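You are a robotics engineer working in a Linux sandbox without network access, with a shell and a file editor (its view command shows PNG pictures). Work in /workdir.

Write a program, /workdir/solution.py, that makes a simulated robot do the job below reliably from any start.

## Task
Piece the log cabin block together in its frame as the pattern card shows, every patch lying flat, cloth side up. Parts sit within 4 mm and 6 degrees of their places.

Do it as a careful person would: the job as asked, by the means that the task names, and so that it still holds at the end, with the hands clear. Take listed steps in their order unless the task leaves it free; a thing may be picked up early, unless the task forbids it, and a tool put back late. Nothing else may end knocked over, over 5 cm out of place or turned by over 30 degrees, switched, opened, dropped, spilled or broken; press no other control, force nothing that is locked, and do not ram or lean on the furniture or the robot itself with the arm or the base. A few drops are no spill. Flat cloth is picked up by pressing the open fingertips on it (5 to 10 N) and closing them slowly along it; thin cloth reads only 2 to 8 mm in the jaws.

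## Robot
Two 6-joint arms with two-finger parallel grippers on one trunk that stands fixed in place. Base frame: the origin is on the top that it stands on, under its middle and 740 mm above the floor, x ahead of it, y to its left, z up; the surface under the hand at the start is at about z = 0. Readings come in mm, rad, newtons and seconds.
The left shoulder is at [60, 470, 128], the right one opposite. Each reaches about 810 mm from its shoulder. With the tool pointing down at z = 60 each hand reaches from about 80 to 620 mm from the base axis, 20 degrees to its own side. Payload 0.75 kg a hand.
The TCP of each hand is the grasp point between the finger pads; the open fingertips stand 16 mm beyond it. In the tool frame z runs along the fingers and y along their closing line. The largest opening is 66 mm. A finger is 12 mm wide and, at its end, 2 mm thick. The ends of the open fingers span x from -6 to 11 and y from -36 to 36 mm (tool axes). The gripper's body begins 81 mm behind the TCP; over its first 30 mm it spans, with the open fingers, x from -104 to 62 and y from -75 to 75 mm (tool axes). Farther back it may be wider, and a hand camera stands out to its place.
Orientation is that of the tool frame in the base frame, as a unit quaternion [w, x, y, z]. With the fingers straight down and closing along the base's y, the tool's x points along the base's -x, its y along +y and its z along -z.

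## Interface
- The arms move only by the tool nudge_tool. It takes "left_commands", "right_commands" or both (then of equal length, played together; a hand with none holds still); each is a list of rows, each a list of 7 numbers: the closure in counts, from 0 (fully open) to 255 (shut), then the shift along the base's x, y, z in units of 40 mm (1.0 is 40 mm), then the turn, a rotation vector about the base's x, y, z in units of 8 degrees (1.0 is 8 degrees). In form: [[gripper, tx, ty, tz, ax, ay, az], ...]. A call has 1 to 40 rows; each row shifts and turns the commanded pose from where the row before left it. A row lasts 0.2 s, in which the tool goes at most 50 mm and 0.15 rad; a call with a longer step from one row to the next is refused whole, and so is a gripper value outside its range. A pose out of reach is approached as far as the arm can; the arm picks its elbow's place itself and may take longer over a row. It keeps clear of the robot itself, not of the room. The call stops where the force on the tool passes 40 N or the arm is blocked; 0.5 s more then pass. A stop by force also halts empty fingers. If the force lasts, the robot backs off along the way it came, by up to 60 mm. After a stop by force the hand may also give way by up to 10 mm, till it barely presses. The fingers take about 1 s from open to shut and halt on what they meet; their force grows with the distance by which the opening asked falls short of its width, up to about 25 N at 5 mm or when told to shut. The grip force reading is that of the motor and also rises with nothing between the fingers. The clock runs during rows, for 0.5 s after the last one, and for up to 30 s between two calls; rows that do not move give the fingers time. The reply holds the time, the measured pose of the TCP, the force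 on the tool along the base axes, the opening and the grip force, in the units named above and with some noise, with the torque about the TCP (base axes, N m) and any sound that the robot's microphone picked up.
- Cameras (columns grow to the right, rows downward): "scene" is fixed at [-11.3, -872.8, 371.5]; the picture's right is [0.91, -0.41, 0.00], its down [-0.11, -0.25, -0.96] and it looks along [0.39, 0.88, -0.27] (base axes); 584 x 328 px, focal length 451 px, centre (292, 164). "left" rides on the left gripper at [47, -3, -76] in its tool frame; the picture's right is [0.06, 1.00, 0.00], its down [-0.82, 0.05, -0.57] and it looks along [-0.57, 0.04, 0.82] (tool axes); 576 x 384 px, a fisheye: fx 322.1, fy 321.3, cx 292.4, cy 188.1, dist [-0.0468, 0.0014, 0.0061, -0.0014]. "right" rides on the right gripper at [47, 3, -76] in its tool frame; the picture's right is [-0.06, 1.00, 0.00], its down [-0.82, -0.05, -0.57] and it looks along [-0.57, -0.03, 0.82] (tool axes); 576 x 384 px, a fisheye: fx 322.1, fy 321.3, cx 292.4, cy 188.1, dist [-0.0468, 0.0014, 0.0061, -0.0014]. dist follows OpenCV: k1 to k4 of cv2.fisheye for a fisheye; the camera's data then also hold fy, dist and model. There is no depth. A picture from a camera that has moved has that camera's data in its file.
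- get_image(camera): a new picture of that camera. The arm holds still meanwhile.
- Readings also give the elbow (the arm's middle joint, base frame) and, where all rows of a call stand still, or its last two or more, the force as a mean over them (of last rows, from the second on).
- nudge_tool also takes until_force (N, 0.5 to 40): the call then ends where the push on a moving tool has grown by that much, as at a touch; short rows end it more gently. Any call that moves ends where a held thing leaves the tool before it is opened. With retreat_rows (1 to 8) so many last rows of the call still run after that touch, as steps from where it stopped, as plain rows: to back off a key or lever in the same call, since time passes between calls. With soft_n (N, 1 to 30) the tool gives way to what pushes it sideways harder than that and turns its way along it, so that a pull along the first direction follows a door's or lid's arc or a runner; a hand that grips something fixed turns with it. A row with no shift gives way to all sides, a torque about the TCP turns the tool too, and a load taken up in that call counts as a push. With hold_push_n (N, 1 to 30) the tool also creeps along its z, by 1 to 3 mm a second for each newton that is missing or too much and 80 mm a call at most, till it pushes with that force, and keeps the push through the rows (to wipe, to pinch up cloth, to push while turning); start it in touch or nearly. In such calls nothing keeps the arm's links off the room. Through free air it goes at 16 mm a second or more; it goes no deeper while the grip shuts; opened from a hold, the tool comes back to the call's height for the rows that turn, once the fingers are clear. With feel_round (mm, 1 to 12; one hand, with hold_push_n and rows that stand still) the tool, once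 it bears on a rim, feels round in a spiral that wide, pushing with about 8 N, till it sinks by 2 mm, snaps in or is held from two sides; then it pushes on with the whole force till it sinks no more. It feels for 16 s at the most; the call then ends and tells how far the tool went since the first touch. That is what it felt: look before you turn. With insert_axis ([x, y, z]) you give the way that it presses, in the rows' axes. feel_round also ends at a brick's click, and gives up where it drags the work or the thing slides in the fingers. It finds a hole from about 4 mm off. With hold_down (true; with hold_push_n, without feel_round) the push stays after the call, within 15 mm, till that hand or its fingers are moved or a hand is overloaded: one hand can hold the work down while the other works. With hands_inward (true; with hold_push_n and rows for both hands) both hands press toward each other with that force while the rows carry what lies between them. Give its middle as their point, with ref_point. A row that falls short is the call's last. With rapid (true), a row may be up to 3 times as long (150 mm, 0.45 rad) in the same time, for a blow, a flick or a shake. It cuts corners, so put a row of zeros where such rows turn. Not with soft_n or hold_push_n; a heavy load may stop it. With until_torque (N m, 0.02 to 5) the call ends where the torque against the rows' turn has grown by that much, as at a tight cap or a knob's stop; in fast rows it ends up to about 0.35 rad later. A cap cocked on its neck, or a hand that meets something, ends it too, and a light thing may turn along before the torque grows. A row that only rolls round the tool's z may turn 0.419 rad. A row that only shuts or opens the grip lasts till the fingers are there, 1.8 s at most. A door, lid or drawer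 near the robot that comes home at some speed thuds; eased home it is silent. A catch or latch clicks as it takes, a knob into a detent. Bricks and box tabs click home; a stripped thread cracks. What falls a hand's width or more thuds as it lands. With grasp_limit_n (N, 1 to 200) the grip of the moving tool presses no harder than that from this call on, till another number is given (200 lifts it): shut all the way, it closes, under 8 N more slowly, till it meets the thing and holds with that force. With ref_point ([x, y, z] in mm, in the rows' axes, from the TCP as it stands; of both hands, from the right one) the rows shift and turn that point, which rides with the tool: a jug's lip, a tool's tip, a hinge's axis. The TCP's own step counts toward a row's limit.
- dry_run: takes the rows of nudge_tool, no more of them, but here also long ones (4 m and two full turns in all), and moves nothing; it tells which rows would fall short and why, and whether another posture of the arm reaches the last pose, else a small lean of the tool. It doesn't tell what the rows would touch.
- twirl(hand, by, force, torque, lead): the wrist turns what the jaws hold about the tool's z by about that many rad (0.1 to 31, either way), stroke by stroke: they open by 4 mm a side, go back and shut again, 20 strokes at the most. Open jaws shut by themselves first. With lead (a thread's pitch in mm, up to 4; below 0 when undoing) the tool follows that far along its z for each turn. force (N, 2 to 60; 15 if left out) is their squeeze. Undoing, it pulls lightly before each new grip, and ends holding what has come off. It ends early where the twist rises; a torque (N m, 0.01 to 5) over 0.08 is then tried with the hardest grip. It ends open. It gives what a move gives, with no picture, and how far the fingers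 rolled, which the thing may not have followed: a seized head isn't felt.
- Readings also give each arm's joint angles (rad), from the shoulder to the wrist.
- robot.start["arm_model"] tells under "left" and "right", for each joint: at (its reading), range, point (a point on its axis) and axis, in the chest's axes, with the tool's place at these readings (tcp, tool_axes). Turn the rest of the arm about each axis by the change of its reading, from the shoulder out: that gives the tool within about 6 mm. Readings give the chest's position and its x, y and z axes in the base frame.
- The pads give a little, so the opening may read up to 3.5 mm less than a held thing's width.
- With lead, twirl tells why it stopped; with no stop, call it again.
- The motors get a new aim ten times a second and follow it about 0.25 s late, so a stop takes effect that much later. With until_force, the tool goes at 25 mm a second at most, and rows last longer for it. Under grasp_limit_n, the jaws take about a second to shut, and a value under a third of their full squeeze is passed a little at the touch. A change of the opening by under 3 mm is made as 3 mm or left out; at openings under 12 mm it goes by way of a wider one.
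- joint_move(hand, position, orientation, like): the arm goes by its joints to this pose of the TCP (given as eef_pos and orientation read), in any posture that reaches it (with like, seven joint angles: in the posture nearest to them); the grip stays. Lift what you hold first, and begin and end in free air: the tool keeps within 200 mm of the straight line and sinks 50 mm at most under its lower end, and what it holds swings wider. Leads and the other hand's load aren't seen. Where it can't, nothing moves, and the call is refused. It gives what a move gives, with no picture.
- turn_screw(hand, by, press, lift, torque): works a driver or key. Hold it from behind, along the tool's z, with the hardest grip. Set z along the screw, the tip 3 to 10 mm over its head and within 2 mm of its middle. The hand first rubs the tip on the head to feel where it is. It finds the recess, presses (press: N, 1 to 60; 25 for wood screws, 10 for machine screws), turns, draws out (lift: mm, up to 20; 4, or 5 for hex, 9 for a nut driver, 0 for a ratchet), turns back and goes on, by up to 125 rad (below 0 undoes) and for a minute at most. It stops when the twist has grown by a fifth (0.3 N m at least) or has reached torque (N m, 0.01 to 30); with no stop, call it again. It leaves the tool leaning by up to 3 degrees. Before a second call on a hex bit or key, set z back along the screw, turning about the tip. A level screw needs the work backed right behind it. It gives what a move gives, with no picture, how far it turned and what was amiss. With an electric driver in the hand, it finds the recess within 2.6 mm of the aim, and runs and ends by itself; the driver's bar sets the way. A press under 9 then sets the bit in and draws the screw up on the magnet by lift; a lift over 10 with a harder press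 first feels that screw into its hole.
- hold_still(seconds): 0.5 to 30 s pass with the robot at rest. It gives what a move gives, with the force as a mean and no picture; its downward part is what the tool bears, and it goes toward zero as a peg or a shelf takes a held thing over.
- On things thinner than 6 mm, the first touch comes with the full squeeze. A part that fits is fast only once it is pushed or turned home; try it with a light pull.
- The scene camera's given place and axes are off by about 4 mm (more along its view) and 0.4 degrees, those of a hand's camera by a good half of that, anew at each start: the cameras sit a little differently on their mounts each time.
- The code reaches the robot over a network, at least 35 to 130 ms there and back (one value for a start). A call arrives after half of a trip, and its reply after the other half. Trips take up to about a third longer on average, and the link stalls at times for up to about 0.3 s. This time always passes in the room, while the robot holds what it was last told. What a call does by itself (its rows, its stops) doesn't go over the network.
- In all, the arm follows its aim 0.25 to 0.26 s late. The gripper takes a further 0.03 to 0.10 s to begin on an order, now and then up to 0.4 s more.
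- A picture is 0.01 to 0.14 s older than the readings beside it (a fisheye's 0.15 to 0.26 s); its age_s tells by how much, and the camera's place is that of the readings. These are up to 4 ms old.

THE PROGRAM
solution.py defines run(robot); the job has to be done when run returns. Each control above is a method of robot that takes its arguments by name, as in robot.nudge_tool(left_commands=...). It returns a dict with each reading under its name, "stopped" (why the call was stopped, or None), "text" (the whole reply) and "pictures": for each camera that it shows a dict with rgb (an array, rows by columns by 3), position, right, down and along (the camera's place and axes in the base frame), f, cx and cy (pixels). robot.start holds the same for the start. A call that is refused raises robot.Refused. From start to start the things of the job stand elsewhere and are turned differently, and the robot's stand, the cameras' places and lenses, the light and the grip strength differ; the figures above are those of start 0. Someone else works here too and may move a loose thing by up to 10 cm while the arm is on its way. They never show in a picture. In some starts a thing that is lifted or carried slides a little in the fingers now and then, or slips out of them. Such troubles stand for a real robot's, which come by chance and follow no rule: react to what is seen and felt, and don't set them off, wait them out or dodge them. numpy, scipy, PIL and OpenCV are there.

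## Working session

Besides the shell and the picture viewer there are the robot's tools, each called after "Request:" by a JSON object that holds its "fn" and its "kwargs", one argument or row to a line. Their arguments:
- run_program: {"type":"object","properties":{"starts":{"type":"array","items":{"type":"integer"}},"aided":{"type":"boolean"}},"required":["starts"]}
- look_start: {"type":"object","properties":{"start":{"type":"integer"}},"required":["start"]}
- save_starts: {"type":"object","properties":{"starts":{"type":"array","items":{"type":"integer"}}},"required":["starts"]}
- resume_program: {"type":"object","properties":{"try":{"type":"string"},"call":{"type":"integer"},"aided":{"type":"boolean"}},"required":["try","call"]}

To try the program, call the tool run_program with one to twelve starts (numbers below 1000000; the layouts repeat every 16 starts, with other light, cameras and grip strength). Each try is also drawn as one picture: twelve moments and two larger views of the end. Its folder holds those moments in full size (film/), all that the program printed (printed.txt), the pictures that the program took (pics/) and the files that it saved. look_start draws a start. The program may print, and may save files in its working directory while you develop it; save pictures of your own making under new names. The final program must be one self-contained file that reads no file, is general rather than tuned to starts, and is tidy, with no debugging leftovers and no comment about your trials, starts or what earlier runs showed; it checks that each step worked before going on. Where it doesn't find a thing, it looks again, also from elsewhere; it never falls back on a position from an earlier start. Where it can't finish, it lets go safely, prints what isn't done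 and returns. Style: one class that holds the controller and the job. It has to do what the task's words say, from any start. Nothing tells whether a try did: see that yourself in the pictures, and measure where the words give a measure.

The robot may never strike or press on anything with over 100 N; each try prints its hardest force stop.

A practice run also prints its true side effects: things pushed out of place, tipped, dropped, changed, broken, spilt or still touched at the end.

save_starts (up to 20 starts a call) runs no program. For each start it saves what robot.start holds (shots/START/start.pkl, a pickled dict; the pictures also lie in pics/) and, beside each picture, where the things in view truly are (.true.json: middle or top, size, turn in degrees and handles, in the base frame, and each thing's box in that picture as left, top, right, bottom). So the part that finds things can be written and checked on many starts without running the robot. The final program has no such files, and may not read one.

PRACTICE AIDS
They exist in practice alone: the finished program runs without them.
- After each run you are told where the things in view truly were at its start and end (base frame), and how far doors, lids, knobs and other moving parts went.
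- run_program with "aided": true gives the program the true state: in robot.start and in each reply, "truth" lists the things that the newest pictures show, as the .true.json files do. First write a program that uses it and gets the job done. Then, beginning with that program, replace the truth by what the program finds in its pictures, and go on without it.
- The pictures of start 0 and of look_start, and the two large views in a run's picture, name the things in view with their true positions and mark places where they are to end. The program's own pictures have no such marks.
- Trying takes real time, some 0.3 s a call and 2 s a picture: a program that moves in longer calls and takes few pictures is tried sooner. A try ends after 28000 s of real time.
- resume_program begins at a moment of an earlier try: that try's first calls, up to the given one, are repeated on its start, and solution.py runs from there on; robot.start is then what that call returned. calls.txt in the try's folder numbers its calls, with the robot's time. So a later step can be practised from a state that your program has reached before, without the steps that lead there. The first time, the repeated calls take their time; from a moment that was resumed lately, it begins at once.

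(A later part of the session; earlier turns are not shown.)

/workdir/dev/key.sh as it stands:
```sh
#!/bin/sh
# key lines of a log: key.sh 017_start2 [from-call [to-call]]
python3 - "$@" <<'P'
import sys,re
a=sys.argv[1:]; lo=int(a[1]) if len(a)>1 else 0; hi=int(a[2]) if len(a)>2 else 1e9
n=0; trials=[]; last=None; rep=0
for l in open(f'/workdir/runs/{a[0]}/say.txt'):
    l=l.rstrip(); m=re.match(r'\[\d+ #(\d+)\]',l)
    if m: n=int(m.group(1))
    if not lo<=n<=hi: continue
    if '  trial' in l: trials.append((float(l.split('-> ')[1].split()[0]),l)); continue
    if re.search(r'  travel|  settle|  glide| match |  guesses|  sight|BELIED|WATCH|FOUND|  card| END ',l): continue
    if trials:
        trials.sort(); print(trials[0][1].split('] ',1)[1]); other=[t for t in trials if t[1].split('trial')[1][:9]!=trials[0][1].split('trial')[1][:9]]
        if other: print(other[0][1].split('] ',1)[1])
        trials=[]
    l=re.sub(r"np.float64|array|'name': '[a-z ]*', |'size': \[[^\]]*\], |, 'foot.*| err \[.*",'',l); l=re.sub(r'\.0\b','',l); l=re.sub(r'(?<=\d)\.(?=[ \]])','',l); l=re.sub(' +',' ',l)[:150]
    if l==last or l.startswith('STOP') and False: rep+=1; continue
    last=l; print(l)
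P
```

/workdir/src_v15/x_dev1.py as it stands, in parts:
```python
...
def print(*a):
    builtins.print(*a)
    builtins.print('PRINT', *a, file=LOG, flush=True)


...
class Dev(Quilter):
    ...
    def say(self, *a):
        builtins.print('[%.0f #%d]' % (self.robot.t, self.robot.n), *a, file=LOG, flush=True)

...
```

```bash
cd /workdir; grep -B7 "does not get down" runs/034_start73/say.txt | cut -c1-220; dev/key.sh 034_start76 | grep -v "====.* lay" | head -70; grep -h -A1 "DRAG" runs/034_start{79,80,78,72}/say.txt | grep DRAG | cut -c1-120
```

```text
[698 #390] match l dcam [-0.9  0.5 -0.2] [-3. -1. -0.] sh83 bei:9899 bla:88-- blu:78-8 bro:6--8 cre:---8 fra:7677 gre:8879 ora:-8-9 pin:897- pur:989- tea:9699 whi:9999 yel:9889
[698 #390] MEASURED yellow cloth est [393.1  -9.6  17.3] yaw -89.0 tilt 0.0 off [0.2 0.7] | true [389.0, -9.0, 17.0] -89.0 tilt 0 err [ 4.1 -0.6  0.3]
[698 #390] DRAG yellow [393.11  -9.58  26.26] [ 1.28 -0.71]
[703 #392]   travel l [391.  -4.  77.] err [ 0.4 -1.8  0.1] [0. 1. 1.]
[703 #393] match l dcam [-0.9  0.3 -0.2] [-0. -1. -0.] sh82 bei:99-- bla:88-- fra:---8 pin:9--9 pur:99-- tea:94-6 whi:69-- yel:89-7
[707 #396]   settle False (-0.3 0.2 -1.3|2) (1.4 1.3 -2.6|2) (0.3 -1.7 7.4|1)
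[708 #398]   settle False (0.3 -1.3 3.9|1) (-0.8 1.7 -5.2|1)
PRINT the left hand does not get down to [393.  -6.  47.]
[111 #45] IDENTIFY orange [ 347 -167 9] 0
  trial T cloth 0.00 -> -0.04 [ 346. -167.    9.] tilt 0
  trial   cloth 0.00 -> 1.92 [364. -80.   7.] tilt 10
[146 #56] MEASURED orange cloth est [ 345.5 -167.1 9 ] yaw 13.8 tilt 0 | true [341, -165, 9] -166 tilt 0
[146 #56] IDENTIFY pink [209 278 9] 0
  trial T cloth 0.00 -> -0.06 [205. 268.   7.] tilt 0
  trial   cloth 0.00 -> 1.00 [365. -54.  17.] tilt 0
[187 #67] MEASURED pink cloth est [204.4 268.3 9 ] yaw 65.6 tilt 0 | true [198, 270, 9] -114 tilt 0
[187 #67] IDENTIFY yellow [249 430 9] 0
  trial T cloth 0.00 -> -0.01 [250. 429.   9.] tilt 3
  trial   cloth 0.00 -> 1.00 [394. -12.  17.] tilt 0
[219 #77] MEASURED yellow cloth est [250.3 429.3 9 ] yaw 152.8 tilt 0 | true [242, 431, 9] 153 tilt 0
[258 #102] MEASURED black cloth est [281.1 2.9 17.1] yaw -89.9 tilt 0 off [-0.9 0.2] | true [275, 4, 17] -90 tilt 0
[258 #102] ==== brown right cost 3 set_down lean 0 [ 4 0 16.7] 46 [170 -11 9] 2.7s
STOP stopped in row 9 (right hand): the held thing left the tool; the commanded pose is now the measured one
PRINT the brown patch slipped out of the fingers
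[282 #114] IDENTIFY brown [ 259 -128 70] 0
  trial T side  0.00 -> 0.10 [ 258. -156.   13.] tilt 1
  trial   wood  0.00 -> 0.66 [324.  -1.  15.] tilt 5
[333 #124] MEASURED brown side est [ 257.9 -156.4 13.4] yaw 12.7 tilt 0.1 | true [253, -156, 14] 13 tilt 90
[333 #124] ==== ROLL brown side ('right', (0.6), ([ 400., -251., 15]), (60)) 1.1s
[365 #142] IDENTIFY brown [ 409 -256 15] 0
  trial T cloth 0.00 -> -0.03 [ 407. -254.   10.] tilt 5
  trial   cloth 0.00 -> 1.04 [380.  85.  24.] tilt 13
[402 #152] MEASURED brown cloth est [ 406.3 -254.3 9 ] yaw 60.7 tilt 0 | true [402, -251, 9] 61 tilt 0
[402 #152] ==== brown right cost 3 set_down lean 0 [ 4 0 16.7] 46 [170 -11 9] 2.5s
[441 #170] MEASURED brown cloth est [168.4 -10.4 9 ] yaw 89.5 tilt 0 | true [163, -9, 9] 90 tilt 0
[494 #200] MEASURED brown cloth est [379.8 87 17 ] yaw -0.4 tilt 0 off [-0.9 1 ] | true [374, 89, 17] 180 tilt 0
[540 #229] MEASURED beige cloth est [451.2 -12.4 17 ] yaw 89.7 tilt 0 off [1.1 0.1] | true [446, -10, 17] -90 tilt 0
[577 #253] MEASURED orange cloth est [364.6 -83 17.1] yaw -0.4 tilt 0 off [-1.1 -1.1] | true [360, -81, 17] 180 tilt 0
[617 #278] MEASURED purple cloth est [308.5 0.2 17.2] yaw -90.4 tilt 0 off [-1.7 -2.3] | true [303, 3, 17] -90 tilt 0
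[617 #278] DRAG purple [308.55 0.2 26.2 ] [-0.13 2.31]
[640 #292] MEASURED purple cloth est [308.9 1.7 17.1] yaw -90.5 tilt 0 off [-1.4 -0.8] | true [303, 3, 17] -90 tilt 0
[678 #316] MEASURED blue cloth est [379.8 58.6 17.1] yaw -0.5 tilt 0 off [-0.8 0.5] | true [374, 61, 17] 0 tilt 0
STOP stopped in row 8 (right hand): the held thing left the tool; the commanded pose is now the measured one
PRINT the white patch slipped out of the fingers
[702 #327] IDENTIFY white [ 269 -260 91] 0
  trial T wood  0.00 -> 0.43 [ 245. -260.    5.] tilt 6
  trial   cloth 0.00 -> 1.00 [422. -12.  17.] tilt 0
[737 #337] MEASURED white wood est [ 244.4 -260.5 9 ] yaw 65.8 tilt 0 | true [241, -259, 9] -114 tilt 180
[737 #337] ==== ROLL white wood ('right', (0.1), ([ 250., -251., 16]), (-150)) 0.9s
[771 #355] IDENTIFY white [ 245 -242 16] 0
  trial T side  0.00 -> 0.26 [ 246. -242.   14.] tilt 2
  trial T cloth 0.00 -> 0.78 [ 247. -245.   16.] tilt 43
[813 #365] MEASURED white side est [ 245.6 -242.8 13.5] yaw -149.8 tilt 0 | true [241, -240, 14] 30 tilt 90
[813 #365] ==== ROLL white side ('right', (0.1), ([ 250., -251., 15]), (60)) 0.8s
[843 #384] IDENTIFY white [ 241 -246 15] 0
  trial T cloth 0.00 -> 0.03 [ 244. -248.    9.] tilt 4
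  trial   cloth 0.00 -> 1.01 [422. -12.  22.] tilt 0
[875 #394] MEASURED white cloth est [ 243.6 -247.9 9 ] yaw 59.1 tilt 0 | true [240, -246, 9] 59 tilt 0
[918 #419] MEASURED white cloth est [423.6 -11.9 17.1] yaw -90.3 tilt 0 off [1.4 0.3] | true [418, -9, 17] -90 tilt 0
STOP stopped in row 7 (left hand): the held thing left the tool; the commanded pose is now the measured one
PRINT the pink patch slipped out of the fingers
[940 #430] IDENTIFY pink [268 139 87] 0
  trial T cloth 0.00 -> -0.07 [234. 189.   7.] tilt 2
  trial   cloth 0.00 -> 1.36 [368. -50.  12.] tilt 13
[967 #440] MEASURED pink cloth est [234.2 189.2 9 ] yaw 60.1 tilt 0 | true [227, 190, 9] -119 tilt 0
STOP stopped in row 6 (left hand): the held thing left the tool; the commanded pose is now the measured one
PRINT the pink patch slipped out of the fingers
[979 #449] IDENTIFY pink [234 190 62] 0
  trial T cloth 0.00 -> -0.05 [234. 190.   6.] tilt 1
  trial   cloth 0.00 -> 1.00 [366. -54.  17.] tilt 0
[1006 #459] MEASURED pink cloth est [233.6 189.5 9 ] yaw 60.3 tilt 0 | true [227, 191, 9] -119 tilt 0
[1046 #488] MEASURED pink cloth est [365.2 -55.8 17.2] yaw 179.6 tilt 0 off [-0.7 -1.9] | true [360, -54, 17] 180 tilt 0
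PRINT the teal patch is not where it was
[1054 #491] IDENTIFY teal [ 491 -242 9] 0
  trial T cloth 0.00 -> 0.18 [ 508. -247.    9.] tilt 4
  trial T side  0.00 -> 0.57 [ 508. -247.   12.] tilt 43
[1102 #501] MEASURED teal cloth est [ 508.4 -247.1 9 ] yaw 28.3 tilt 0 | true [504, -244, 9] 29 tilt 0
[1143 #528] MEASURED teal cloth est [336.2 0.6 17.2] yaw 89.6 tilt 0 off [-2.1 -1.7] | true [330, 3, 17] 90 tilt 0
[368 #195] DRAG purple [189.59 423.37  18.19] [ 17.32 -10.  ]
[752 #433] DRAG teal [330.94   8.73  26.03] [ 1.26 -0.81]
[618 #287] DRAG blue [374.81  64.85  28.91] [-1.72 -2.86]
[642 #304] DRAG blue [373.25  61.96  26.34] [0.47 3.74]
[755 #372] DRAG white [418.4   -3.72  26.42] [-0.2  -1.99]
[769 #422] DRAG teal [337.34   1.28  26.1 ] [0.73 1.74]
[900 #466] DRAG cream [367.24 -23.59  26.31] [-0.62  2.89]
```

```bash
cd /workdir; python3 - <<'P'
import glob,re,numpy as np
n=bad=0; big=[]; zs=[]
for f in sorted(glob.glob('runs/03[024]_start*/say.txt')):
    for l in open(f):
        if '  settle' in l:
            n+=1; z=[float(m) for m in re.findall(r' (-?[\d.]+)\|',l)]; zs+=z
            if 'False' in l: bad+=1
            if z and (min(z)<-4 or max(z)>5): big.append(f[5:16]+' '+l.strip()[:170])
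print(n,bad,len(big),np.percentile(zs,[0.1,1,5,50,95,99,99.9])); print('\n'.join(big[:25]))
P
```

```text
2111 92 21 [-5.5965 -2.9    -1.5     0.1     1.7     3.3     6.865 ]
030_start48 [844 #465]   settle False (0.3 0.5 1.6|0) (-0.4 -1.0 -1.0|1) (3.0 0.9 5.1|1)
030_start49 [836 #456]   settle False (1.4 0.5 0.9|1) (0.1 -0.7 1.4|2) (-0.7 1.9 -4.4|2)
030_start51 [594 #339]   settle False (0.5 0.3 2.3|2) (-0.3 -1.1 -6.9|-0)
030_start53 [632 #345]   settle True (1.0 -0.1 1.6|-2) (-0.0 -1.6 -5.6|3) (-0.7 1.1 1.5|3) (1.1 0.0 -0.1|-2) (-0.1 0.3 1.1|-0)
030_start57 [384 #194]   settle True (-0.5 0.5 -4.9|4) (0.6 0.2 2.9|4) (0.8 -0.3 2.5|-5) (-0.2 -1.5 2.3|-6) (-0.7 1.0 0.8|2)
030_start59 [159 #69]   settle True (-1.1 1.4 -3.7|-3) (0.8 -3.1 6.9|4) (0.7 0.7 -1.2|2)
030_start59 [200 #97]   settle True (-0.3 -0.6 -4.3|4) (0.5 0.1 2.5|-1) (0.3 -0.2 1.2|-2)
032_start61 [930 #478]   settle False (0.2 0.0 3.3|5) (-2.4 0.0 -6.9|-2) (0.5 0.5 -2.0|-2)
034_start71 [316 #157]   settle True (1.3 -1.2 7.1|1) (1.2 -0.2 -2.9|3) (0.3 -0.4 0.1|-2)
034_start73 [564 #305]   settle True (0.4 1.1 -5.2|1) (0.3 0.3 3.1|-2) (-0.2 0.1 2.1|5) (0.1 0.5 -3.2|-3) (0.5 -0.2 -0.2|-1)
034_start73 [707 #396]   settle False (-0.3 0.2 -1.3|2) (1.4 1.3 -2.6|2) (0.3 -1.7 7.4|1)
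034_start73 [708 #398]   settle False (0.3 -1.3 3.9|1) (-0.8 1.7 -5.2|1)
034_start74 [469 #262]   settle True (-0.5 -2.8 -4.5|2) (-0.1 1.7 2.2|-1) (-0.3 0.2 -1.8|0)
034_start74 [510 #287]   settle True (0.4 -0.1 -2.1|-3) (0.6 -1.6 5.2|5) (-0.0 -0.4 0.2|2)
034_start75 [425 #219]   settle True (-0.4 1.1 -4.1|-5) (0.9 -1.5 5.1|5) (0.2 0.4 0.2|-0)
034_start78 [195 #76]   settle True (0.2 1.1 -4.2|6) (0.4 -0.8 1.7|-1)
034_start78 [332 #156]   settle False (-0.6 1.5 -1.7|0) (-0.5 0.5 -4.2|1) (0.7 -0.6 -1.0|2) (-1.0 0.7 0.4|-7) (1.3 -0.9 1.4|1)
034_start79 [305 #152]   settle True (1.3 0.5 -2.5|-3) (-0.2 0.4 -2.2|0) (0.9 -2.9 7.8|2) (-0.9 -0.2 -0.4|-1)
034_start79 [699 #398]   settle False (-0.0 -1.1 -0.3|1) (1.3 -0.1 2.4|0) (-0.3 0.9 -2.6|2) (-0.2 1.0 -4.4|3) (-0.3 0.0 2.4|-1)
034_start80 [742 #362]   settle False (-0.0 1.6 -5.5|1) (0.5 -0.7 5.5|-2) (-0.6 1.4 -5.9|-3) (-0.2 -1.5 2.4|2) (-0.2 -0.1 2.3|-2)
034_start81 [448 #219]   settle True (-0.1 0.1 -2.2|1) (0.9 -1.5 5.9|-0) (0.2 -0.2 -0.2|1)
```

Request:
{"fn": "run_program", "kwargs": {
  "starts": [82,83,84,85,86,87,88,89,90,91,92,93],
  "aided": true
}}

```text
start 82: the program ran to its end; ended at 774 s after 469 calls; force stops 0; side effects: none; picture: runs/035_start82/film.png
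truly, at the start (base frame, mm): red patch square middle [386.0, 418.0, 9.0], turned 39.0 degrees; cream patch square middle [299.0, -179.0, 9.0], turned 119.0 degrees; yellow patch strip middle [591.0, 325.0, 9.0], turned 85.0 degrees; green patch strip middle [517.0, -371.0, 9.0], turned 89.0 degrees; teal patch strip middle [460.0, -395.0, 9.0], turned 95.0 degrees; pink patch strip middle [423.0, 282.0, 9.0], turned 155.0 degrees; white patch strip middle [140.0, -99.0, 9.0], turned -81.0 degrees; blue patch strip middle [217.0, 229.0, 9.0], turned 12.0 degrees; purple patch strip middle [263.0, 397.0, 9.0], turned -137.0 degrees; orange patch strip middle [276.0, -322.0, 9.0], turned -103.0 degrees; beige patch strip middle [231.0, 299.0, 9.0], turned -4.0 degrees; brown patch strip middle [429.0, -260.0, 9.0], turned 170.0 degrees; black patch strip middle [394.0, 197.0, 9.0], turned 1.0 degrees; block frame middle [360.0, 5.0, 9.0], turned -90.0 degrees; pattern card middle [687.0, -35.0, 133.0], turned -96.0 degrees
truly, at the end (base frame, mm): red patch square middle [361.0, 5.0, 17.0], turned 0.0 degrees; cream patch square middle [362.0, -25.0, 17.0], turned 179.0 degrees; yellow patch strip middle [390.0, -10.0, 17.0], turned -90.0 degrees; green patch strip middle [376.0, 33.0, 17.0], turned 179.0 degrees; teal patch strip middle [331.0, 5.0, 17.0], turned 90.0 degrees; pink patch strip middle [361.0, -54.0, 17.0], turned 0.0 degrees; white patch strip middle [418.0, -8.0, 17.0], turned 90.0 degrees; blue patch strip middle [374.0, 62.0, 17.0], turned 0.0 degrees; purple patch strip middle [303.0, 4.0, 17.0], turned 90.0 degrees; orange patch strip middle [360.0, -81.0, 17.0], turned -180.0 degrees; beige patch strip middle [446.0, -10.0, 17.0],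 turned 90.0 degrees; brown patch strip middle [374.0, 89.0, 17.0], turned 0.0 degrees; black patch strip middle [275.0, 5.0, 17.0], turned -90.0 degrees
the blue patch slipped out of the fingers
The block is pieced together.

start 83: the program ran to its end; ended at 765 s after 441 calls; force stops 0; side effects: none; picture: runs/035_start83/film.png
truly, at the start (base frame, mm): red patch square middle [494.0, 200.0, 9.0], turned 127.0 degrees; cream patch square middle [520.0, -125.0, 9.0], turned -100.0 degrees; yellow patch strip middle [474.0, 410.0, 9.0], turned -58.0 degrees; green patch strip middle [616.0, -313.0, 9.0], turned -59.0 degrees; teal patch strip middle [516.0, -241.0, 9.0], turned 92.0 degrees; pink patch strip middle [158.0, 53.0, 9.0], turned 84.0 degrees; white patch strip middle [114.0, -55.0, 9.0], turned -164.0 degrees; blue patch strip middle [150.0, 286.0, 9.0], turned 99.0 degrees; purple patch strip middle [313.0, 432.0, 9.0], turned -93.0 degrees; orange patch strip middle [334.0, -378.0, 9.0], turned 177.0 degrees; beige patch strip middle [438.0, 281.0, 9.0], turned 12.0 degrees; brown patch strip middle [396.0, -254.0, 9.0], turned -66.0 degrees; black patch strip middle [338.0, 191.0, 9.0], turned 2.0 degrees; block frame middle [360.0, 5.0, 9.0], turned -90.0 degrees; pattern card middle [655.0, -23.0, 133.0], turned -92.0 degrees
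truly, at the end (base frame, mm): red patch square middle [361.0, 5.0, 17.0], turned 2.0 degrees; cream patch square middle [359.0, -26.0, 17.0], turned 89.0 degrees; yellow patch strip middle [391.0, -11.0, 17.0], turned 89.0 degrees; green patch strip middle [376.0, 35.0, 17.0], turned -179.0 degrees; teal patch strip middle [332.0, 3.0, 17.0], turned 90.0 degrees; pink patch strip middle [360.0, -54.0, 17.0], turned 0.0 degrees; white patch strip middle [419.0, -7.0, 17.0], turned 90.0 degrees; blue patch strip middle [374.0, 62.0, 17.0], turned -180.0 degrees; purple patch strip middle [303.0, 4.0, 17.0], turned -90.0 degrees; orange patch strip middle [361.0, -81.0, 17.0], turned -180.0 degrees; beige patch strip middle [446.0, -9.0, 17.0], turned 90.0 degrees; brown patch strip middle [374.0, 90.0, 17.0], turned 0.0 degrees; black patch strip middle [276.0, 3.0, 17.0], turned -90.0 degrees
The block is pieced together.

start 84: the program ran to its end; ended at 862 s after 481 calls; force stops 0; side effects: none; picture: runs/035_start84/film.png
truly, at the start (base frame, mm): red patch square middle [269.0, 434.0, 9.0], turned 37.0 degrees; cream patch square middle [467.0, -151.0, 9.0], turned -58.0 degrees; yellow patch strip middle [549.0, 300.0, 9.0], turned -172.0 degrees; green patch strip middle [520.0, -265.0, 9.0], turned -102.0 degrees; teal patch strip middle [369.0, -218.0, 9.0], turned 9.0 degrees; pink patch strip middle [412.0, 345.0, 9.0], turned 80.0 degrees; white patch strip middle [248.0, -190.0, 9.0], turned -19.0 degrees; blue patch strip middle [316.0, 311.0, 9.0], turned 113.0 degrees; purple patch strip middle [437.0, 494.0, 9.0], turned 63.0 degrees; orange patch strip middle [209.0, -348.0, 9.0], turned 122.0 degrees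; beige patch strip middle [206.0, 302.0, 9.0], turned 64.0 degrees; brown patch strip middle [182.0, -34.0, 9.0], turned 72.0 degrees; black patch strip middle [417.0, 201.0, 9.0], turned 9.0 degrees; block frame middle [360.0, 5.0, 9.0], turned -90.0 degrees; pattern card middle [657.0, 14.0, 133.0], turned -90.0 degrees
truly, at the end (base frame, mm): red patch square middle [360.0, 5.0, 17.0], turned 90.0 degrees; cream patch square middle [362.0, -24.0, 17.0], turned 1.0 degrees; yellow patch strip middle [390.0, -9.0, 17.0], turned 91.0 degrees; green patch strip middle [375.0, 35.0, 17.0], turned -1.0 degrees; teal patch strip middle [332.0, 7.0, 17.0], turned 90.0 degrees; pink patch strip middle [362.0, -52.0, 17.0], turned 0.0 degrees; white patch strip middle [418.0, -8.0, 17.0], turned -90.0 degrees; blue patch strip middle [376.0, 63.0, 17.0], turned -180.0 degrees; purple patch strip middle [303.0, 4.0, 17.0], turned -90.0 degrees; orange patch strip middle [153.0, -401.0, 9.0], turned 118.0 degrees; beige patch strip middle [446.0, -10.0, 17.0], turned -90.0 degrees; brown patch strip middle [374.0, 91.0, 17.0], turned 180.0 degrees; black patch strip middle [276.0, 5.0, 17.0], turned -90.0 degrees
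the orange patch is not where it was
no hand reaches the orange patch
no hand reaches the orange patch
no hand reaches the orange patch
no hand reaches the orange patch
no hand reaches the orange patch
no hand reaches the orange patch
no hand reaches the orange patch
no hand reaches the orange patch
no hand reaches the orange patch
no hand reaches the orange patch
no hand reaches the orange patch
no hand reaches the orange patch
no hand reaches the orange patch
no hand reaches the orange patch
no hand reaches the orange patch
no hand reaches the orange patch
no hand reaches the orange patch
no hand reaches the orange patch
no hand reaches the orange patch
no hand reaches the orange patch
no hand reaches the orange patch
no hand reaches the orange patch
Not in place: orange

start 85: the program ran to its end; ended at 833 s after 483 calls; force stops 0; side effects: none; picture: runs/035_start85/film.png
truly, at the start (base frame, mm): red patch square middle [246.0, 269.0, 9.0], turned 34.0 degrees; cream patch square middle [128.0, -193.0, 9.0], turned -164.0 degrees; yellow patch strip middle [336.0, 396.0, 9.0], turned -52.0 degrees; green patch strip middle [466.0, -210.0, 9.0], turned -137.0 degrees; teal patch strip middle [476.0, -35.0, 9.0], turned 83.0 degrees; pink patch strip middle [463.0, 169.0, 9.0], turned 81.0 degrees; white patch strip middle [312.0, -157.0, 9.0], turned -13.0 degrees; blue patch strip middle [349.0, 256.0, 9.0], turned -155.0 degrees; purple patch strip middle [471.0, 450.0, 9.0], turned 14.0 degrees; orange patch strip middle [210.0, -325.0, 9.0], turned -139.0 degrees; beige patch strip middle [117.0, 284.0, 9.0], turned 171.0 degrees; brown patch strip middle [339.0, -367.0, 9.0], turned 95.0 degrees; black patch strip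 middle [228.0, 171.0, 9.0], turned 1.0 degrees; block frame middle [310.0, 5.0, 9.0], turned -90.0 degrees; pattern card middle [641.0, 29.0, 133.0], turned -95.0 degrees
truly, at the end (base frame, mm): red patch square middle [310.0, 5.0, 17.0], turned 0.0 degrees; cream patch square middle [310.0, -25.0, 17.0], turned -180.0 degrees; yellow patch strip middle [340.0, -9.0, 17.0], turned -89.0 degrees; green patch strip middle [323.0, 34.0, 17.0], turned 0.0 degrees; teal patch strip middle [280.0, 5.0, 17.0], turned -90.0 degrees; pink patch strip middle [309.0, -53.0, 17.0], turned 1.0 degrees; white patch strip middle [367.0, -9.0, 17.0], turned 90.0 degrees; blue patch strip middle [324.0, 62.0, 17.0], turned 180.0 degrees; purple patch strip middle [252.0, 4.0, 17.0], turned -89.0 degrees; orange patch strip middle [311.0, -80.0, 17.0], turned -180.0 degrees; beige patch strip middle [395.0, -7.0, 17.0], turned -90.0 degrees; brown patch strip middle [322.0, 90.0, 17.0], turned -180.0 degrees; black patch strip middle [225.0, 4.0, 17.0], turned -90.0 degrees
The block is pieced together.

start 86: the program ran to its end; ended at 930 s after 520 calls; force stops 0; side effects: none; picture: runs/035_start86/film.png
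truly, at the start (base frame, mm): red patch square middle [203.0, 211.0, 9.0], turned 79.0 degrees; cream patch square middle [223.0, -501.0, 9.0], turned 148.0 degrees; yellow patch strip middle [551.0, 283.0, 9.0], turned -79.0 degrees; green patch strip middle [558.0, -345.0, 9.0], turned -168.0 degrees; teal patch strip middle [384.0, -400.0, 9.0], turned 124.0 degrees; pink patch strip middle [318.0, 358.0, 9.0], turned 62.0 degrees; white patch strip middle [237.0, -381.0, 9.0], turned 172.0 degrees; blue patch strip middle [151.0, 296.0, 9.0], turned 130.0 degrees; purple patch strip middle [455.0, 371.0, 9.0], turned 17.0 degrees; orange patch strip middle [309.0, -260.0, 9.0], turned -3.0 degrees; beige patch strip middle [354.0, 196.0, 9.0], turned -177.0 degrees; brown patch strip middle [407.0, -311.0, 9.0], turned 2.0 degrees; black patch strip middle [231.0, 93.0, 9.0], turned -23.0 degrees; block frame middle [360.0, -95.0, 9.0], turned -90.0 degrees; pattern card middle [637.0, -49.0, 133.0], turned -102.0 degrees
truly, at the end (base frame, mm): red patch square middle [360.0, -93.0, 17.0], turned -90.0 degrees; cream patch square middle [360.0, -123.0, 17.0], turned -88.0 degrees; yellow patch strip middle [391.0, -109.0, 17.0], turned -91.0 degrees; green patch strip middle [374.0, -65.0, 17.0], turned 178.0 degrees; teal patch strip middle [331.0, -95.0, 17.0], turned -90.0 degrees; pink patch strip middle [358.0, -151.0, 17.0], turned -180.0 degrees; white patch strip middle [419.0, -108.0, 17.0], turned -90.0 degrees; blue patch strip middle [373.0, -36.0, 17.0], turned 0.0 degrees; purple patch strip middle [302.0, -93.0, 17.0], turned 90.0 degrees; orange patch strip middle [361.0, -179.0, 17.0], turned 0.0 degrees; beige patch strip middle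 [446.0, -108.0, 17.0], turned 90.0 degrees; brown patch strip middle [374.0, -9.0, 17.0], turned -180.0 degrees; black patch strip middle [275.0, -95.0, 17.0], turned -90.0 degrees
the beige patch measures 0.0 mm between the fingers
the orange patch slipped out of the fingers
The block is pieced together.

start 87: the program ran to its end; ended at 900 s after 487 calls; force stops 0; side effects: none; picture: runs/035_start87/film.png
truly, at the start (base frame, mm): red patch square middle [494.0, 160.0, 9.0], turned 143.0 degrees; cream patch square middle [464.0, -189.0, 9.0], turned 92.0 degrees; yellow patch strip middle [310.0, 458.0, 9.0], turned 78.0 degrees; green patch strip middle [514.0, -395.0, 9.0], turned -1.0 degrees; teal patch strip middle [401.0, -273.0, 9.0], turned 163.0 degrees; pink patch strip middle [287.0, 365.0, 9.0], turned -20.0 degrees; white patch strip middle [253.0, -185.0, 9.0], turned -20.0 degrees; blue patch strip middle [602.0, 263.0, 9.0], turned 6.0 degrees; purple patch strip middle [444.0, 368.0, 9.0], turned -106.0 degrees; orange patch strip middle [381.0, -387.0, 9.0], turned -48.0 degrees; beige patch strip middle [297.0, 305.0, 9.0], turned 2.0 degrees; brown patch strip middle [190.0, -308.0, 9.0], turned -162.0 degrees; black patch strip middle [309.0, 216.0, 9.0], turned -25.0 degrees; block frame middle [360.0, 5.0, 9.0], turned -90.0 degrees; pattern card middle [670.0, -47.0, 133.0], turned -98.0 degrees
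truly, at the end (base frame, mm): red patch square middle [361.0, 5.0, 17.0], turned 0.0 degrees; cream patch square middle [360.0, -25.0, 17.0], turned -180.0 degrees; yellow patch strip middle [390.0, -9.0, 17.0], turned 91.0 degrees; green patch strip middle [375.0, 35.0, 17.0], turned -179.0 degrees; teal patch strip middle [331.0, 5.0, 17.0], turned -89.0 degrees; pink patch strip middle [362.0, -52.0, 17.0], turned -179.0 degrees; white patch strip middle [419.0, -8.0, 17.0], turned -90.0 degrees; blue patch strip middle [374.0, 63.0, 17.0], turned 180.0 degrees; purple patch strip middle [303.0, 5.0, 17.0], turned -90.0 degrees; orange patch strip middle [360.0, -80.0, 17.0], turned 0.0 degrees; beige patch strip middle [446.0, -8.0, 17.0], turned 90.0 degrees; brown patch strip middle [373.0, 90.0, 17.0], turned 0.0 degrees; black patch strip middle [275.0, 5.0, 17.0], turned -90.0 degrees
The block is pieced together.

start 88: the program ran to its end; ended at 914 s after 537 calls; force stops 0; side effects: none; picture: runs/035_start88/film.png
truly, at the start (base frame, mm): red patch square middle [429.0, 341.0, 9.0], turned 21.0 degrees; cream patch square middle [461.0, -146.0, 9.0], turned 59.0 degrees; yellow patch strip middle [403.0, 493.0, 9.0], turned 2.0 degrees; green patch strip middle [437.0, -363.0, 9.0], turned -139.0 degrees; teal patch strip middle [517.0, -146.0, 9.0], turned -89.0 degrees; pink patch strip middle [334.0, 406.0, 9.0], turned 131.0 degrees; white patch strip middle [339.0, -301.0, 9.0], turned -1.0 degrees; blue patch strip middle [190.0, 232.0, 9.0], turned -92.0 degrees; purple patch strip middle [550.0, 401.0, 9.0], turned 57.0 degrees; orange patch strip middle [365.0, -224.0, 9.0], turned -166.0 degrees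; beige patch strip middle [357.0, 271.0, 9.0], turned 0.0 degrees; brown patch strip middle [137.0, -301.0, 9.0], turned 159.0 degrees; black patch strip middle [343.0, 199.0, 9.0], turned 10.0 degrees; block frame middle [360.0, 5.0, 9.0], turned -90.0 degrees; pattern card middle [666.0, 47.0, 133.0], turned -85.0 degrees
truly, at the end (base frame, mm): red patch square middle [362.0, 5.0, 17.0], turned -180.0 degrees; cream patch square middle [362.0, -25.0, 17.0], turned 90.0 degrees; yellow patch strip middle [389.0, -9.0, 17.0], turned 89.0 degrees; green patch strip middle [376.0, 34.0, 17.0], turned 0.0 degrees; teal patch strip middle [335.0, 5.0, 17.0], turned -90.0 degrees; pink patch strip middle [363.0, -53.0, 17.0], turned 0.0 degrees; white patch strip middle [419.0, -10.0, 17.0], turned -90.0 degrees; blue patch strip middle [376.0, 62.0, 17.0], turned 0.0 degrees; purple patch strip middle [307.0, 5.0, 17.0], turned -90.0 degrees; orange patch strip middle [362.0, -80.0, 17.0], turned -180.0 degrees; beige patch strip middle [446.0, -8.0, 17.0], turned 90.0 degrees; brown patch strip middle [373.0, 90.0, 17.0], turned 0.0 degrees; black patch strip middle [275.0, 5.0, 17.0], turned -90.0 degrees
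the orange patch is not where it was
The block is pieced together.

start 89: the program ran to its end; ended at 758 s after 417 calls; force stops 0; side effects: none; picture: runs/035_start89/film.png
truly, at the start (base frame, mm): red patch square middle [322.0, 357.0, 9.0], turned 72.0 degrees; cream patch square middle [589.0, -236.0, 9.0], turned 124.0 degrees; yellow patch strip middle [495.0, 223.0, 9.0], turned -15.0 degrees; green patch strip middle [92.0, -128.0, 9.0], turned 165.0 degrees; teal patch strip middle [111.0, -281.0, 9.0], turned -112.0 degrees; pink patch strip middle [460.0, 455.0, 9.0], turned -172.0 degrees; white patch strip middle [168.0, -112.0, 9.0], turned -82.0 degrees; blue patch strip middle [286.0, 237.0, 9.0], turned 8.0 degrees; purple patch strip middle [211.0, 363.0, 9.0], turned 4.0 degrees; orange patch strip middle [441.0, -392.0, 9.0], turned -44.0 degrees; beige patch strip middle [395.0, 298.0, 9.0], turned -3.0 degrees; brown patch strip middle [416.0, -174.0, 9.0], turned 160.0 degrees; black patch strip middle [386.0, 159.0, 9.0], turned -2.0 degrees; block frame middle [360.0, 5.0, 9.0], turned -90.0 degrees; pattern card middle [671.0, 86.0, 133.0], turned -95.0 degrees
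truly, at the end (base frame, mm): red patch square middle [360.0, 4.0, 17.0], turned -89.0 degrees; cream patch square middle [362.0, -25.0, 17.0], turned -180.0 degrees; yellow patch strip middle [390.0, -9.0, 17.0], turned -90.0 degrees; green patch strip middle [375.0, 34.0, 17.0], turned -1.0 degrees; teal patch strip middle [332.0, 4.0, 17.0], turned 90.0 degrees; pink patch strip middle [361.0, -54.0, 17.0], turned 0.0 degrees; white patch strip middle [419.0, -10.0, 17.0], turned 90.0 degrees; blue patch strip middle [376.0, 62.0, 17.0], turned 0.0 degrees; purple patch strip middle [303.0, 4.0, 17.0], turned -90.0 degrees; orange patch strip middle [361.0, -81.0, 17.0], turned 0.0 degrees; beige patch strip middle [446.0, -9.0, 17.0], turned 90.0 degrees; brown patch strip middle [374.0, 90.0, 17.0], turned 0.0 degrees; black patch strip middle [276.0, 5.0, 17.0], turned -90.0 degrees
The block is pieced together.

start 90: the program ran to its end; ended at 891 s after 521 calls; force stops 0; side effects: none; picture: runs/035_start90/film.png
truly, at the start (base frame, mm): red patch square middle [136.0, 260.0, 9.0], turned -38.0 degrees; cream patch square middle [396.0, -290.0, 9.0], turned 103.0 degrees; yellow patch strip middle [248.0, 275.0, 9.0], turned 155.0 degrees; green patch strip middle [325.0, -409.0, 9.0], turned -14.0 degrees; teal patch strip middle [462.0, -322.0, 9.0], turned 81.0 degrees; pink patch strip middle [334.0, 494.0, 9.0], turned -166.0 degrees; white patch strip middle [330.0, -190.0, 9.0], turned -4.0 degrees; blue patch strip middle [412.0, 202.0, 9.0], turned 46.0 degrees; purple patch strip middle [217.0, 400.0, 9.0], turned -40.0 degrees; orange patch strip middle [230.0, -306.0, 9.0], turned 0.0 degrees; beige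 patch strip middle [383.0, 328.0, 9.0], turned 175.0 degrees; brown patch strip middle [253.0, -245.0, 9.0], turned 0.0 degrees; black patch strip middle [199.0, 188.0, 9.0], turned 177.0 degrees; block frame middle [310.0, 5.0, 9.0], turned -90.0 degrees; pattern card middle [621.0, -24.0, 133.0], turned -85.0 degrees
truly, at the end (base frame, mm): red patch square middle [311.0, 5.0, 17.0], turned -90.0 degrees; cream patch square middle [311.0, -26.0, 17.0], turned -180.0 degrees; yellow patch strip middle [339.0, -10.0, 17.0], turned 90.0 degrees; green patch strip middle [324.0, 35.0, 17.0], turned 179.0 degrees; teal patch strip middle [281.0, 5.0, 17.0], turned 90.0 degrees; pink patch strip middle [311.0, -53.0, 17.0], turned 0.0 degrees; white patch strip middle [369.0, -10.0, 17.0], turned 90.0 degrees; blue patch strip middle [325.0, 62.0, 17.0], turned 0.0 degrees; purple patch strip middle [253.0, 3.0, 17.0], turned -90.0 degrees; orange patch strip middle [311.0, -81.0, 17.0], turned 0.0 degrees; beige patch strip middle [396.0, -8.0, 17.0], turned -90.0 degrees; brown patch strip middle [325.0, 90.0, 17.0], turned -180.0 degrees; black patch strip middle [226.0, 5.0, 17.0], turned 90.0 degrees
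the brown patch slipped out of the fingers
the left arm cannot reach [255. -12.  54.]
the pink patch slipped out of the fingers
The block is pieced together.

start 91: the program ran to its end; ended at 805 s after 446 calls; force stops 0; side effects: none; picture: runs/035_start91/film.png
truly, at the start (base frame, mm): red patch square middle [438.0, 290.0, 9.0], turned -129.0 degrees; cream patch square middle [208.0, -292.0, 9.0], turned 173.0 degrees; yellow patch strip middle [486.0, 203.0, 9.0], turned 82.0 degrees; green patch strip middle [313.0, -413.0, 9.0], turned -22.0 degrees; teal patch strip middle [412.0, -224.0, 9.0], turned 27.0 degrees; pink patch strip middle [516.0, 356.0, 9.0], turned -18.0 degrees; white patch strip middle [264.0, -244.0, 9.0], turned 5.0 degrees; blue patch strip middle [155.0, 291.0, 9.0], turned -173.0 degrees; purple patch strip middle [224.0, 436.0, 9.0], turned 43.0 degrees; orange patch strip middle [513.0, -409.0, 9.0], turned -102.0 degrees; beige patch strip middle [199.0, 206.0, 9.0], turned 170.0 degrees; brown patch strip middle [435.0, -356.0, 9.0], turned -98.0 degrees; black patch strip middle [359.0, 137.0, 9.0], turned 4.0 degrees; block frame middle [360.0, -45.0, 9.0], turned -90.0 degrees; pattern card middle [655.0, 58.0, 133.0], turned -88.0 degrees
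truly, at the end (base frame, mm): red patch square middle [360.0, -46.0, 17.0], turned 1.0 degrees; cream patch square middle [361.0, -73.0, 17.0], turned -180.0 degrees; yellow patch strip middle [388.0, -57.0, 17.0], turned -90.0 degrees; green patch strip middle [373.0, -16.0, 17.0], turned 179.0 degrees; teal patch strip middle [330.0, -45.0, 17.0], turned 90.0 degrees; pink patch strip middle [359.0, -103.0, 17.0], turned 180.0 degrees; white patch strip middle [419.0, -59.0, 17.0], turned 90.0 degrees; blue patch strip middle [375.0, 13.0, 17.0], turned 0.0 degrees; purple patch strip middle [303.0, -43.0, 17.0], turned 90.0 degrees; orange patch strip middle [360.0, -130.0, 17.0], turned 180.0 degrees; beige patch strip middle [446.0, -57.0, 17.0], turned -90.0 degrees; brown patch strip middle [373.0, 40.0, 17.0], turned 0.0 degrees; black patch strip middle [275.0, -46.0, 17.0], turned -90.0 degrees
the pink patch slipped out of the fingers
the right arm fell short of [323. -28. 230.]
The block is pieced together.

start 92: the program ran to its end; ended at 774 s after 446 calls; force stops 0; side effects: none; picture: runs/035_start92/film.png
truly, at the start (base frame, mm): red patch square middle [431.0, 233.0, 9.0], turned -166.0 degrees; cream patch square middle [413.0, -336.0, 9.0], turned 140.0 degrees; yellow patch strip middle [242.0, 431.0, 9.0], turned 153.0 degrees; green patch strip middle [291.0, -296.0, 9.0], turned -147.0 degrees; teal patch strip middle [487.0, -238.0, 9.0], turned 26.0 degrees; pink patch strip middle [197.0, 270.0, 9.0], turned -114.0 degrees; white patch strip middle [210.0, -342.0, 9.0], turned -72.0 degrees; blue patch strip middle [348.0, 325.0, 9.0], turned -84.0 degrees; purple patch strip middle [391.0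, 430.0, 9.0], turned -13.0 degrees; orange patch strip middle [341.0, -164.0, 9.0], turned -166.0 degrees; beige patch strip middle [614.0, 403.0, 9.0], turned -60.0 degrees; brown patch strip middle [282.0, -236.0, 9.0], turned -3.0 degrees; black patch strip middle [328.0, 162.0, 9.0], turned -6.0 degrees; block frame middle [360.0, 5.0, 9.0], turned -90.0 degrees; pattern card middle [634.0, 59.0, 133.0], turned -97.0 degrees
truly, at the end (base frame, mm): red patch square middle [362.0, 4.0, 17.0], turned 90.0 degrees; cream patch square middle [361.0, -24.0, 17.0], turned 178.0 degrees; yellow patch strip middle [390.0, -10.0, 17.0], turned -91.0 degrees; green patch strip middle [375.0, 35.0, 17.0], turned -1.0 degrees; teal patch strip middle [330.0, 5.0, 17.0], turned 90.0 degrees; pink patch strip middle [361.0, -54.0, 17.0], turned -180.0 degrees; white patch strip middle [418.0, -11.0, 17.0], turned 90.0 degrees; blue patch strip middle [375.0, 62.0, 17.0], turned 0.0 degrees; purple patch strip middle [303.0, 4.0, 17.0], turned -90.0 degrees; orange patch strip middle [361.0, -81.0, 17.0], turned 180.0 degrees; beige patch strip middle [446.0, -9.0, 17.0], turned -90.0 degrees; brown patch strip middle [374.0, 89.0, 17.0], turned 180.0 degrees; black patch strip middle [276.0, 4.0, 17.0], turned -90.0 degrees
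The block is pieced together.

start 93: the program ran to its end; ended at 1480 s after 724 calls; force stops 0; side effects: none; picture: runs/035_start93/film.png
truly, at the start (base frame, mm): red patch square middle [494.0, 415.0, 9.0], turned 77.0 degrees; cream patch square middle [478.0, -344.0, 9.0], turned -155.0 degrees; yellow patch strip middle [635.0, 363.0, 9.0], turned -143.0 degrees; green patch strip middle [589.0, -212.0, 9.0], turned -90.0 degrees; teal patch strip middle [484.0, -221.0, 9.0], turned 16.0 degrees; pink patch strip middle [339.0, 426.0, 9.0], turned -17.0 degrees; white patch strip middle [426.0, -144.0, 9.0], turned 177.0 degrees; blue patch strip middle [225.0, 471.0, 9.0], turned -106.0 degrees; purple patch strip middle [436.0, 292.0, 9.0], turned 44.0 degrees; orange patch strip middle [284.0, -323.0, 9.0], turned -29.0 degrees; beige patch strip middle [262.0, 309.0, 9.0], turned -145.0 degrees; brown patch strip middle [155.0, -150.0, 9.0], turned 177.0 degrees; black patch strip middle [240.0, 172.0, 9.0], turned 172.0 degrees; block frame middle [360.0, 5.0, 9.0], turned -90.0 degrees; pattern card middle [612.0, 80.0, 133.0], turned -89.0 degrees
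truly, at the end (base frame, mm): red patch square middle [362.0, 6.0, 17.0], turned -90.0 degrees; cream patch square middle [360.0, -25.0, 17.0], turned -90.0 degrees; yellow patch strip middle [389.0, -7.0, 17.0], turned -90.0 degrees; green patch strip middle [373.0, 35.0, 17.0], turned -180.0 degrees; teal patch strip middle [331.0, 6.0, 17.0], turned 91.0 degrees; pink patch strip middle [360.0, -53.0, 17.0], turned -179.0 degrees; white patch strip middle [417.0, -10.0, 17.0], turned 90.0 degrees; blue patch strip middle [374.0, 63.0, 17.0], turned 0.0 degrees; purple patch strip middle [302.0, 4.0, 17.0], turned 90.0 degrees; orange patch strip middle [360.0, -80.0, 17.0], turned 0.0 degrees; beige patch strip middle [445.0, -8.0, 17.0], turned -90.0 degrees; brown patch strip middle [372.0, 90.0, 17.0], turned 0.0 degrees; black patch strip middle [275.0, 5.0, 17.0], turned 90.0 degrees
the purple patch slipped out of the fingers
the purple patch slipped out of the fingers
The block is pieced together.
```

```bash
cd /workdir; ls; wc -l src/*.py; dev/key.sh 035_start84 | tail -60
```

```text
__pycache__
dev
final_v14.py
pics
runs
shots
solution.py
src
src_v10
src_v11
src_v12
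src_v13
src_v14
src_v15
start0
tab.py
   436 src/a_head.py
   257 src/b_arm.py
   267 src/c_see.py
   331 src/d_find.py
   374 src/e_job.py
   107 src/f_main.py
     4 src/g_run.py
   183 src/x_dev1.py
    59 src/x_run1.py
    10 src/x_run2.py
    40 src/x_run3.py
    20 src/x_run4.py
    28 src/x_run5.py
    39 src/x_run6.py
    25 src/x_run7.py
    45 src/x_run8.py
    24 src/x_run9.py
    12 src/x_state.py
  2261 total
[345 #164] ==== orange no plan
[345 #164] DRAG orange [ 153.05 -401.54 18 ] [17.32 10 ]
PRINT no hand reaches the orange patch
[345 #164] ==== orange no plan
[345 #164] DRAG orange [ 153.05 -401.54 18 ] [17.32 10 ]
PRINT no hand reaches the orange patch
[345 #164] ==== orange no plan
[345 #164] DRAG orange [ 153.05 -401.54 18 ] [17.32 10 ]
PRINT no hand reaches the orange patch
[345 #164] ==== orange no plan
[345 #164] DRAG orange [ 153.05 -401.54 18 ] [17.32 10 ]
PRINT no hand reaches the orange patch
[345 #164] ==== orange no plan
[345 #164] DRAG orange [ 153.05 -401.54 18 ] [17.32 10 ]
PRINT no hand reaches the orange patch
[345 #164] ==== orange no plan
[345 #164] DRAG orange [ 153.05 -401.54 18 ] [17.32 10 ]
PRINT no hand reaches the orange patch
[345 #164] ==== orange no plan
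[345 #164] DRAG orange [ 153.05 -401.54 18 ] [17.32 10 ]
PRINT no hand reaches the orange patch
[345 #164] ==== orange no plan
[345 #164] DRAG orange [ 153.05 -401.54 18 ] [17.32 10 ]
PRINT no hand reaches the orange patch
[345 #164] ==== orange no plan
[345 #164] DRAG orange [ 153.05 -401.54 18 ] [17.32 10 ]
PRINT no hand reaches the orange patch
[345 #164] ==== orange no plan
[345 #164] DRAG orange [ 153.05 -401.54 18 ] [17.32 10 ]
PRINT no hand reaches the orange patch
[345 #164] ==== orange no plan
[345 #164] DRAG orange [ 153.05 -401.54 18 ] [17.32 10 ]
PRINT no hand reaches the orange patch
[345 #164] ==== purple left cost 0 lay lean 0 [ 4 0 16.7] 46 [305 5 17] 0.3s
[418 #191] MEASURED purple cloth est [303.4 4.1 17.1] yaw -89.8 tilt 0 off [-1.4 -1.1] | true [303, 4, 17] -90 tilt 0
[418 #191] ==== blue left cost 0 lay lean 0 [ 4 0 16.7] 46 [375 61 17] 0.3s
[458 #220] MEASURED blue cloth est [375.3 63.1 17 ] yaw 0.1 tilt 0 off [0.6 1.8] | true [375, 63, 17] 180 tilt 0
[458 #220] ==== white right cost 0.4 lay lean -5 [ 5.35 0 16.47] 46 [417 -9 17] 0.3s
[499 #247] MEASURED white cloth est [417.7 -7.9 17 ] yaw -90 tilt 0 off [0.8 0.7] | true [418, -8, 17] -90 tilt 0
[499 #247] ==== pink left cost 1.6 lay lean -15 [ 7.93 0 15.65] 46 [361 -51 17] 0.3s
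[545 #277] MEASURED pink cloth est [361.8 -51.5 17 ] yaw -179.6 tilt 0 off [ 0.8 -0.7] | true [362, -52, 17] 0 tilt 0
[545 #277] ==== teal right cost 0 lay lean 0 [ 4 0 16.7] 46 [333 5 17] 0.3s
[586 #305] MEASURED teal cloth est [330.5 5.9 17.1] yaw 90.2 tilt 0 off [-2.4 0.7] | true [330, 6, 17] 90 tilt 0
[586 #305] ==== green right cost 1.1 lay lean -10 [ 6.67 0 16.11] 46 [375 33 17] 0.2s
[631 #334] MEASURED green cloth est [372.3 31.6 17 ] yaw -179.9 tilt 0 off [-2.6 -1.7] | true [372, 32, 17] 0 tilt 0
[631 #334] DRAG teal [330.24 6.08 26.09] [ 1.22 -0.83]
[655 #352] MEASURED teal cloth est [331.3 4.1 17.1] yaw 90.7 tilt 0 off [-1.7 -1.2] | true [331, 4, 17] 90 tilt 0
[655 #352] DRAG green [372.33 31.49 26.03] [2.56 3.36]
[677 #365] MEASURED green cloth est [374.9 31.9 17.1] yaw 179.7 tilt 0 off [-0.1 -1.5] | true [375, 32, 17] -1 tilt 0
[677 #365] DRAG green [374.88 31.87 26.07] [0.06 2.99]
[703 #382] MEASURED green cloth est [374.7 34.3 17.1] yaw 179.2 tilt 0 off [-0.3 0.9] | true [375, 34, 17] -1 tilt 0
[703 #382] ==== yellow left cost 0.8 lay lean -10 [ 6.67 0 16.11] 46 [389 -9 17] 0.2s
[750 #410] MEASURED yellow cloth est [390.2 -9.2 17 ] yaw 90.5 tilt 0 off [ 1.2 -0.5] | true [390, -9, 17] 91 tilt 0
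[750 #410] ==== cream right cost 0 lay lean 0 [ 4 0 16.7] 46 [361 -23 17] 0.1s
[787 #435] MEASURED cream cloth est [361.5 -23.9 17.1] yaw 90.9 tilt 0 off [ 0.5 -1.3] | true [362, -24, 17] 1 tilt 0
[787 #435] DRAG teal [330.09 4.18 26.08] [1.44 1.09]
[808 #448] MEASURED teal cloth est [331.6 6.9 17.1] yaw 89.9 tilt 0 off [-1.4 1.7] | true [332, 7, 17] 90 tilt 0
[808 #448] ==== red left cost 0.1 lay lean 0 [ 4 0 16.7] 46 [361 5 17] 0.1s
[849 #476] MEASURED red cloth est [360.4 4.9 17.1] yaw 0.1 tilt 0 off [-0.6 -0.5] | true [360, 5, 17] 90 tilt 0
PRINT Not in place: orange
```

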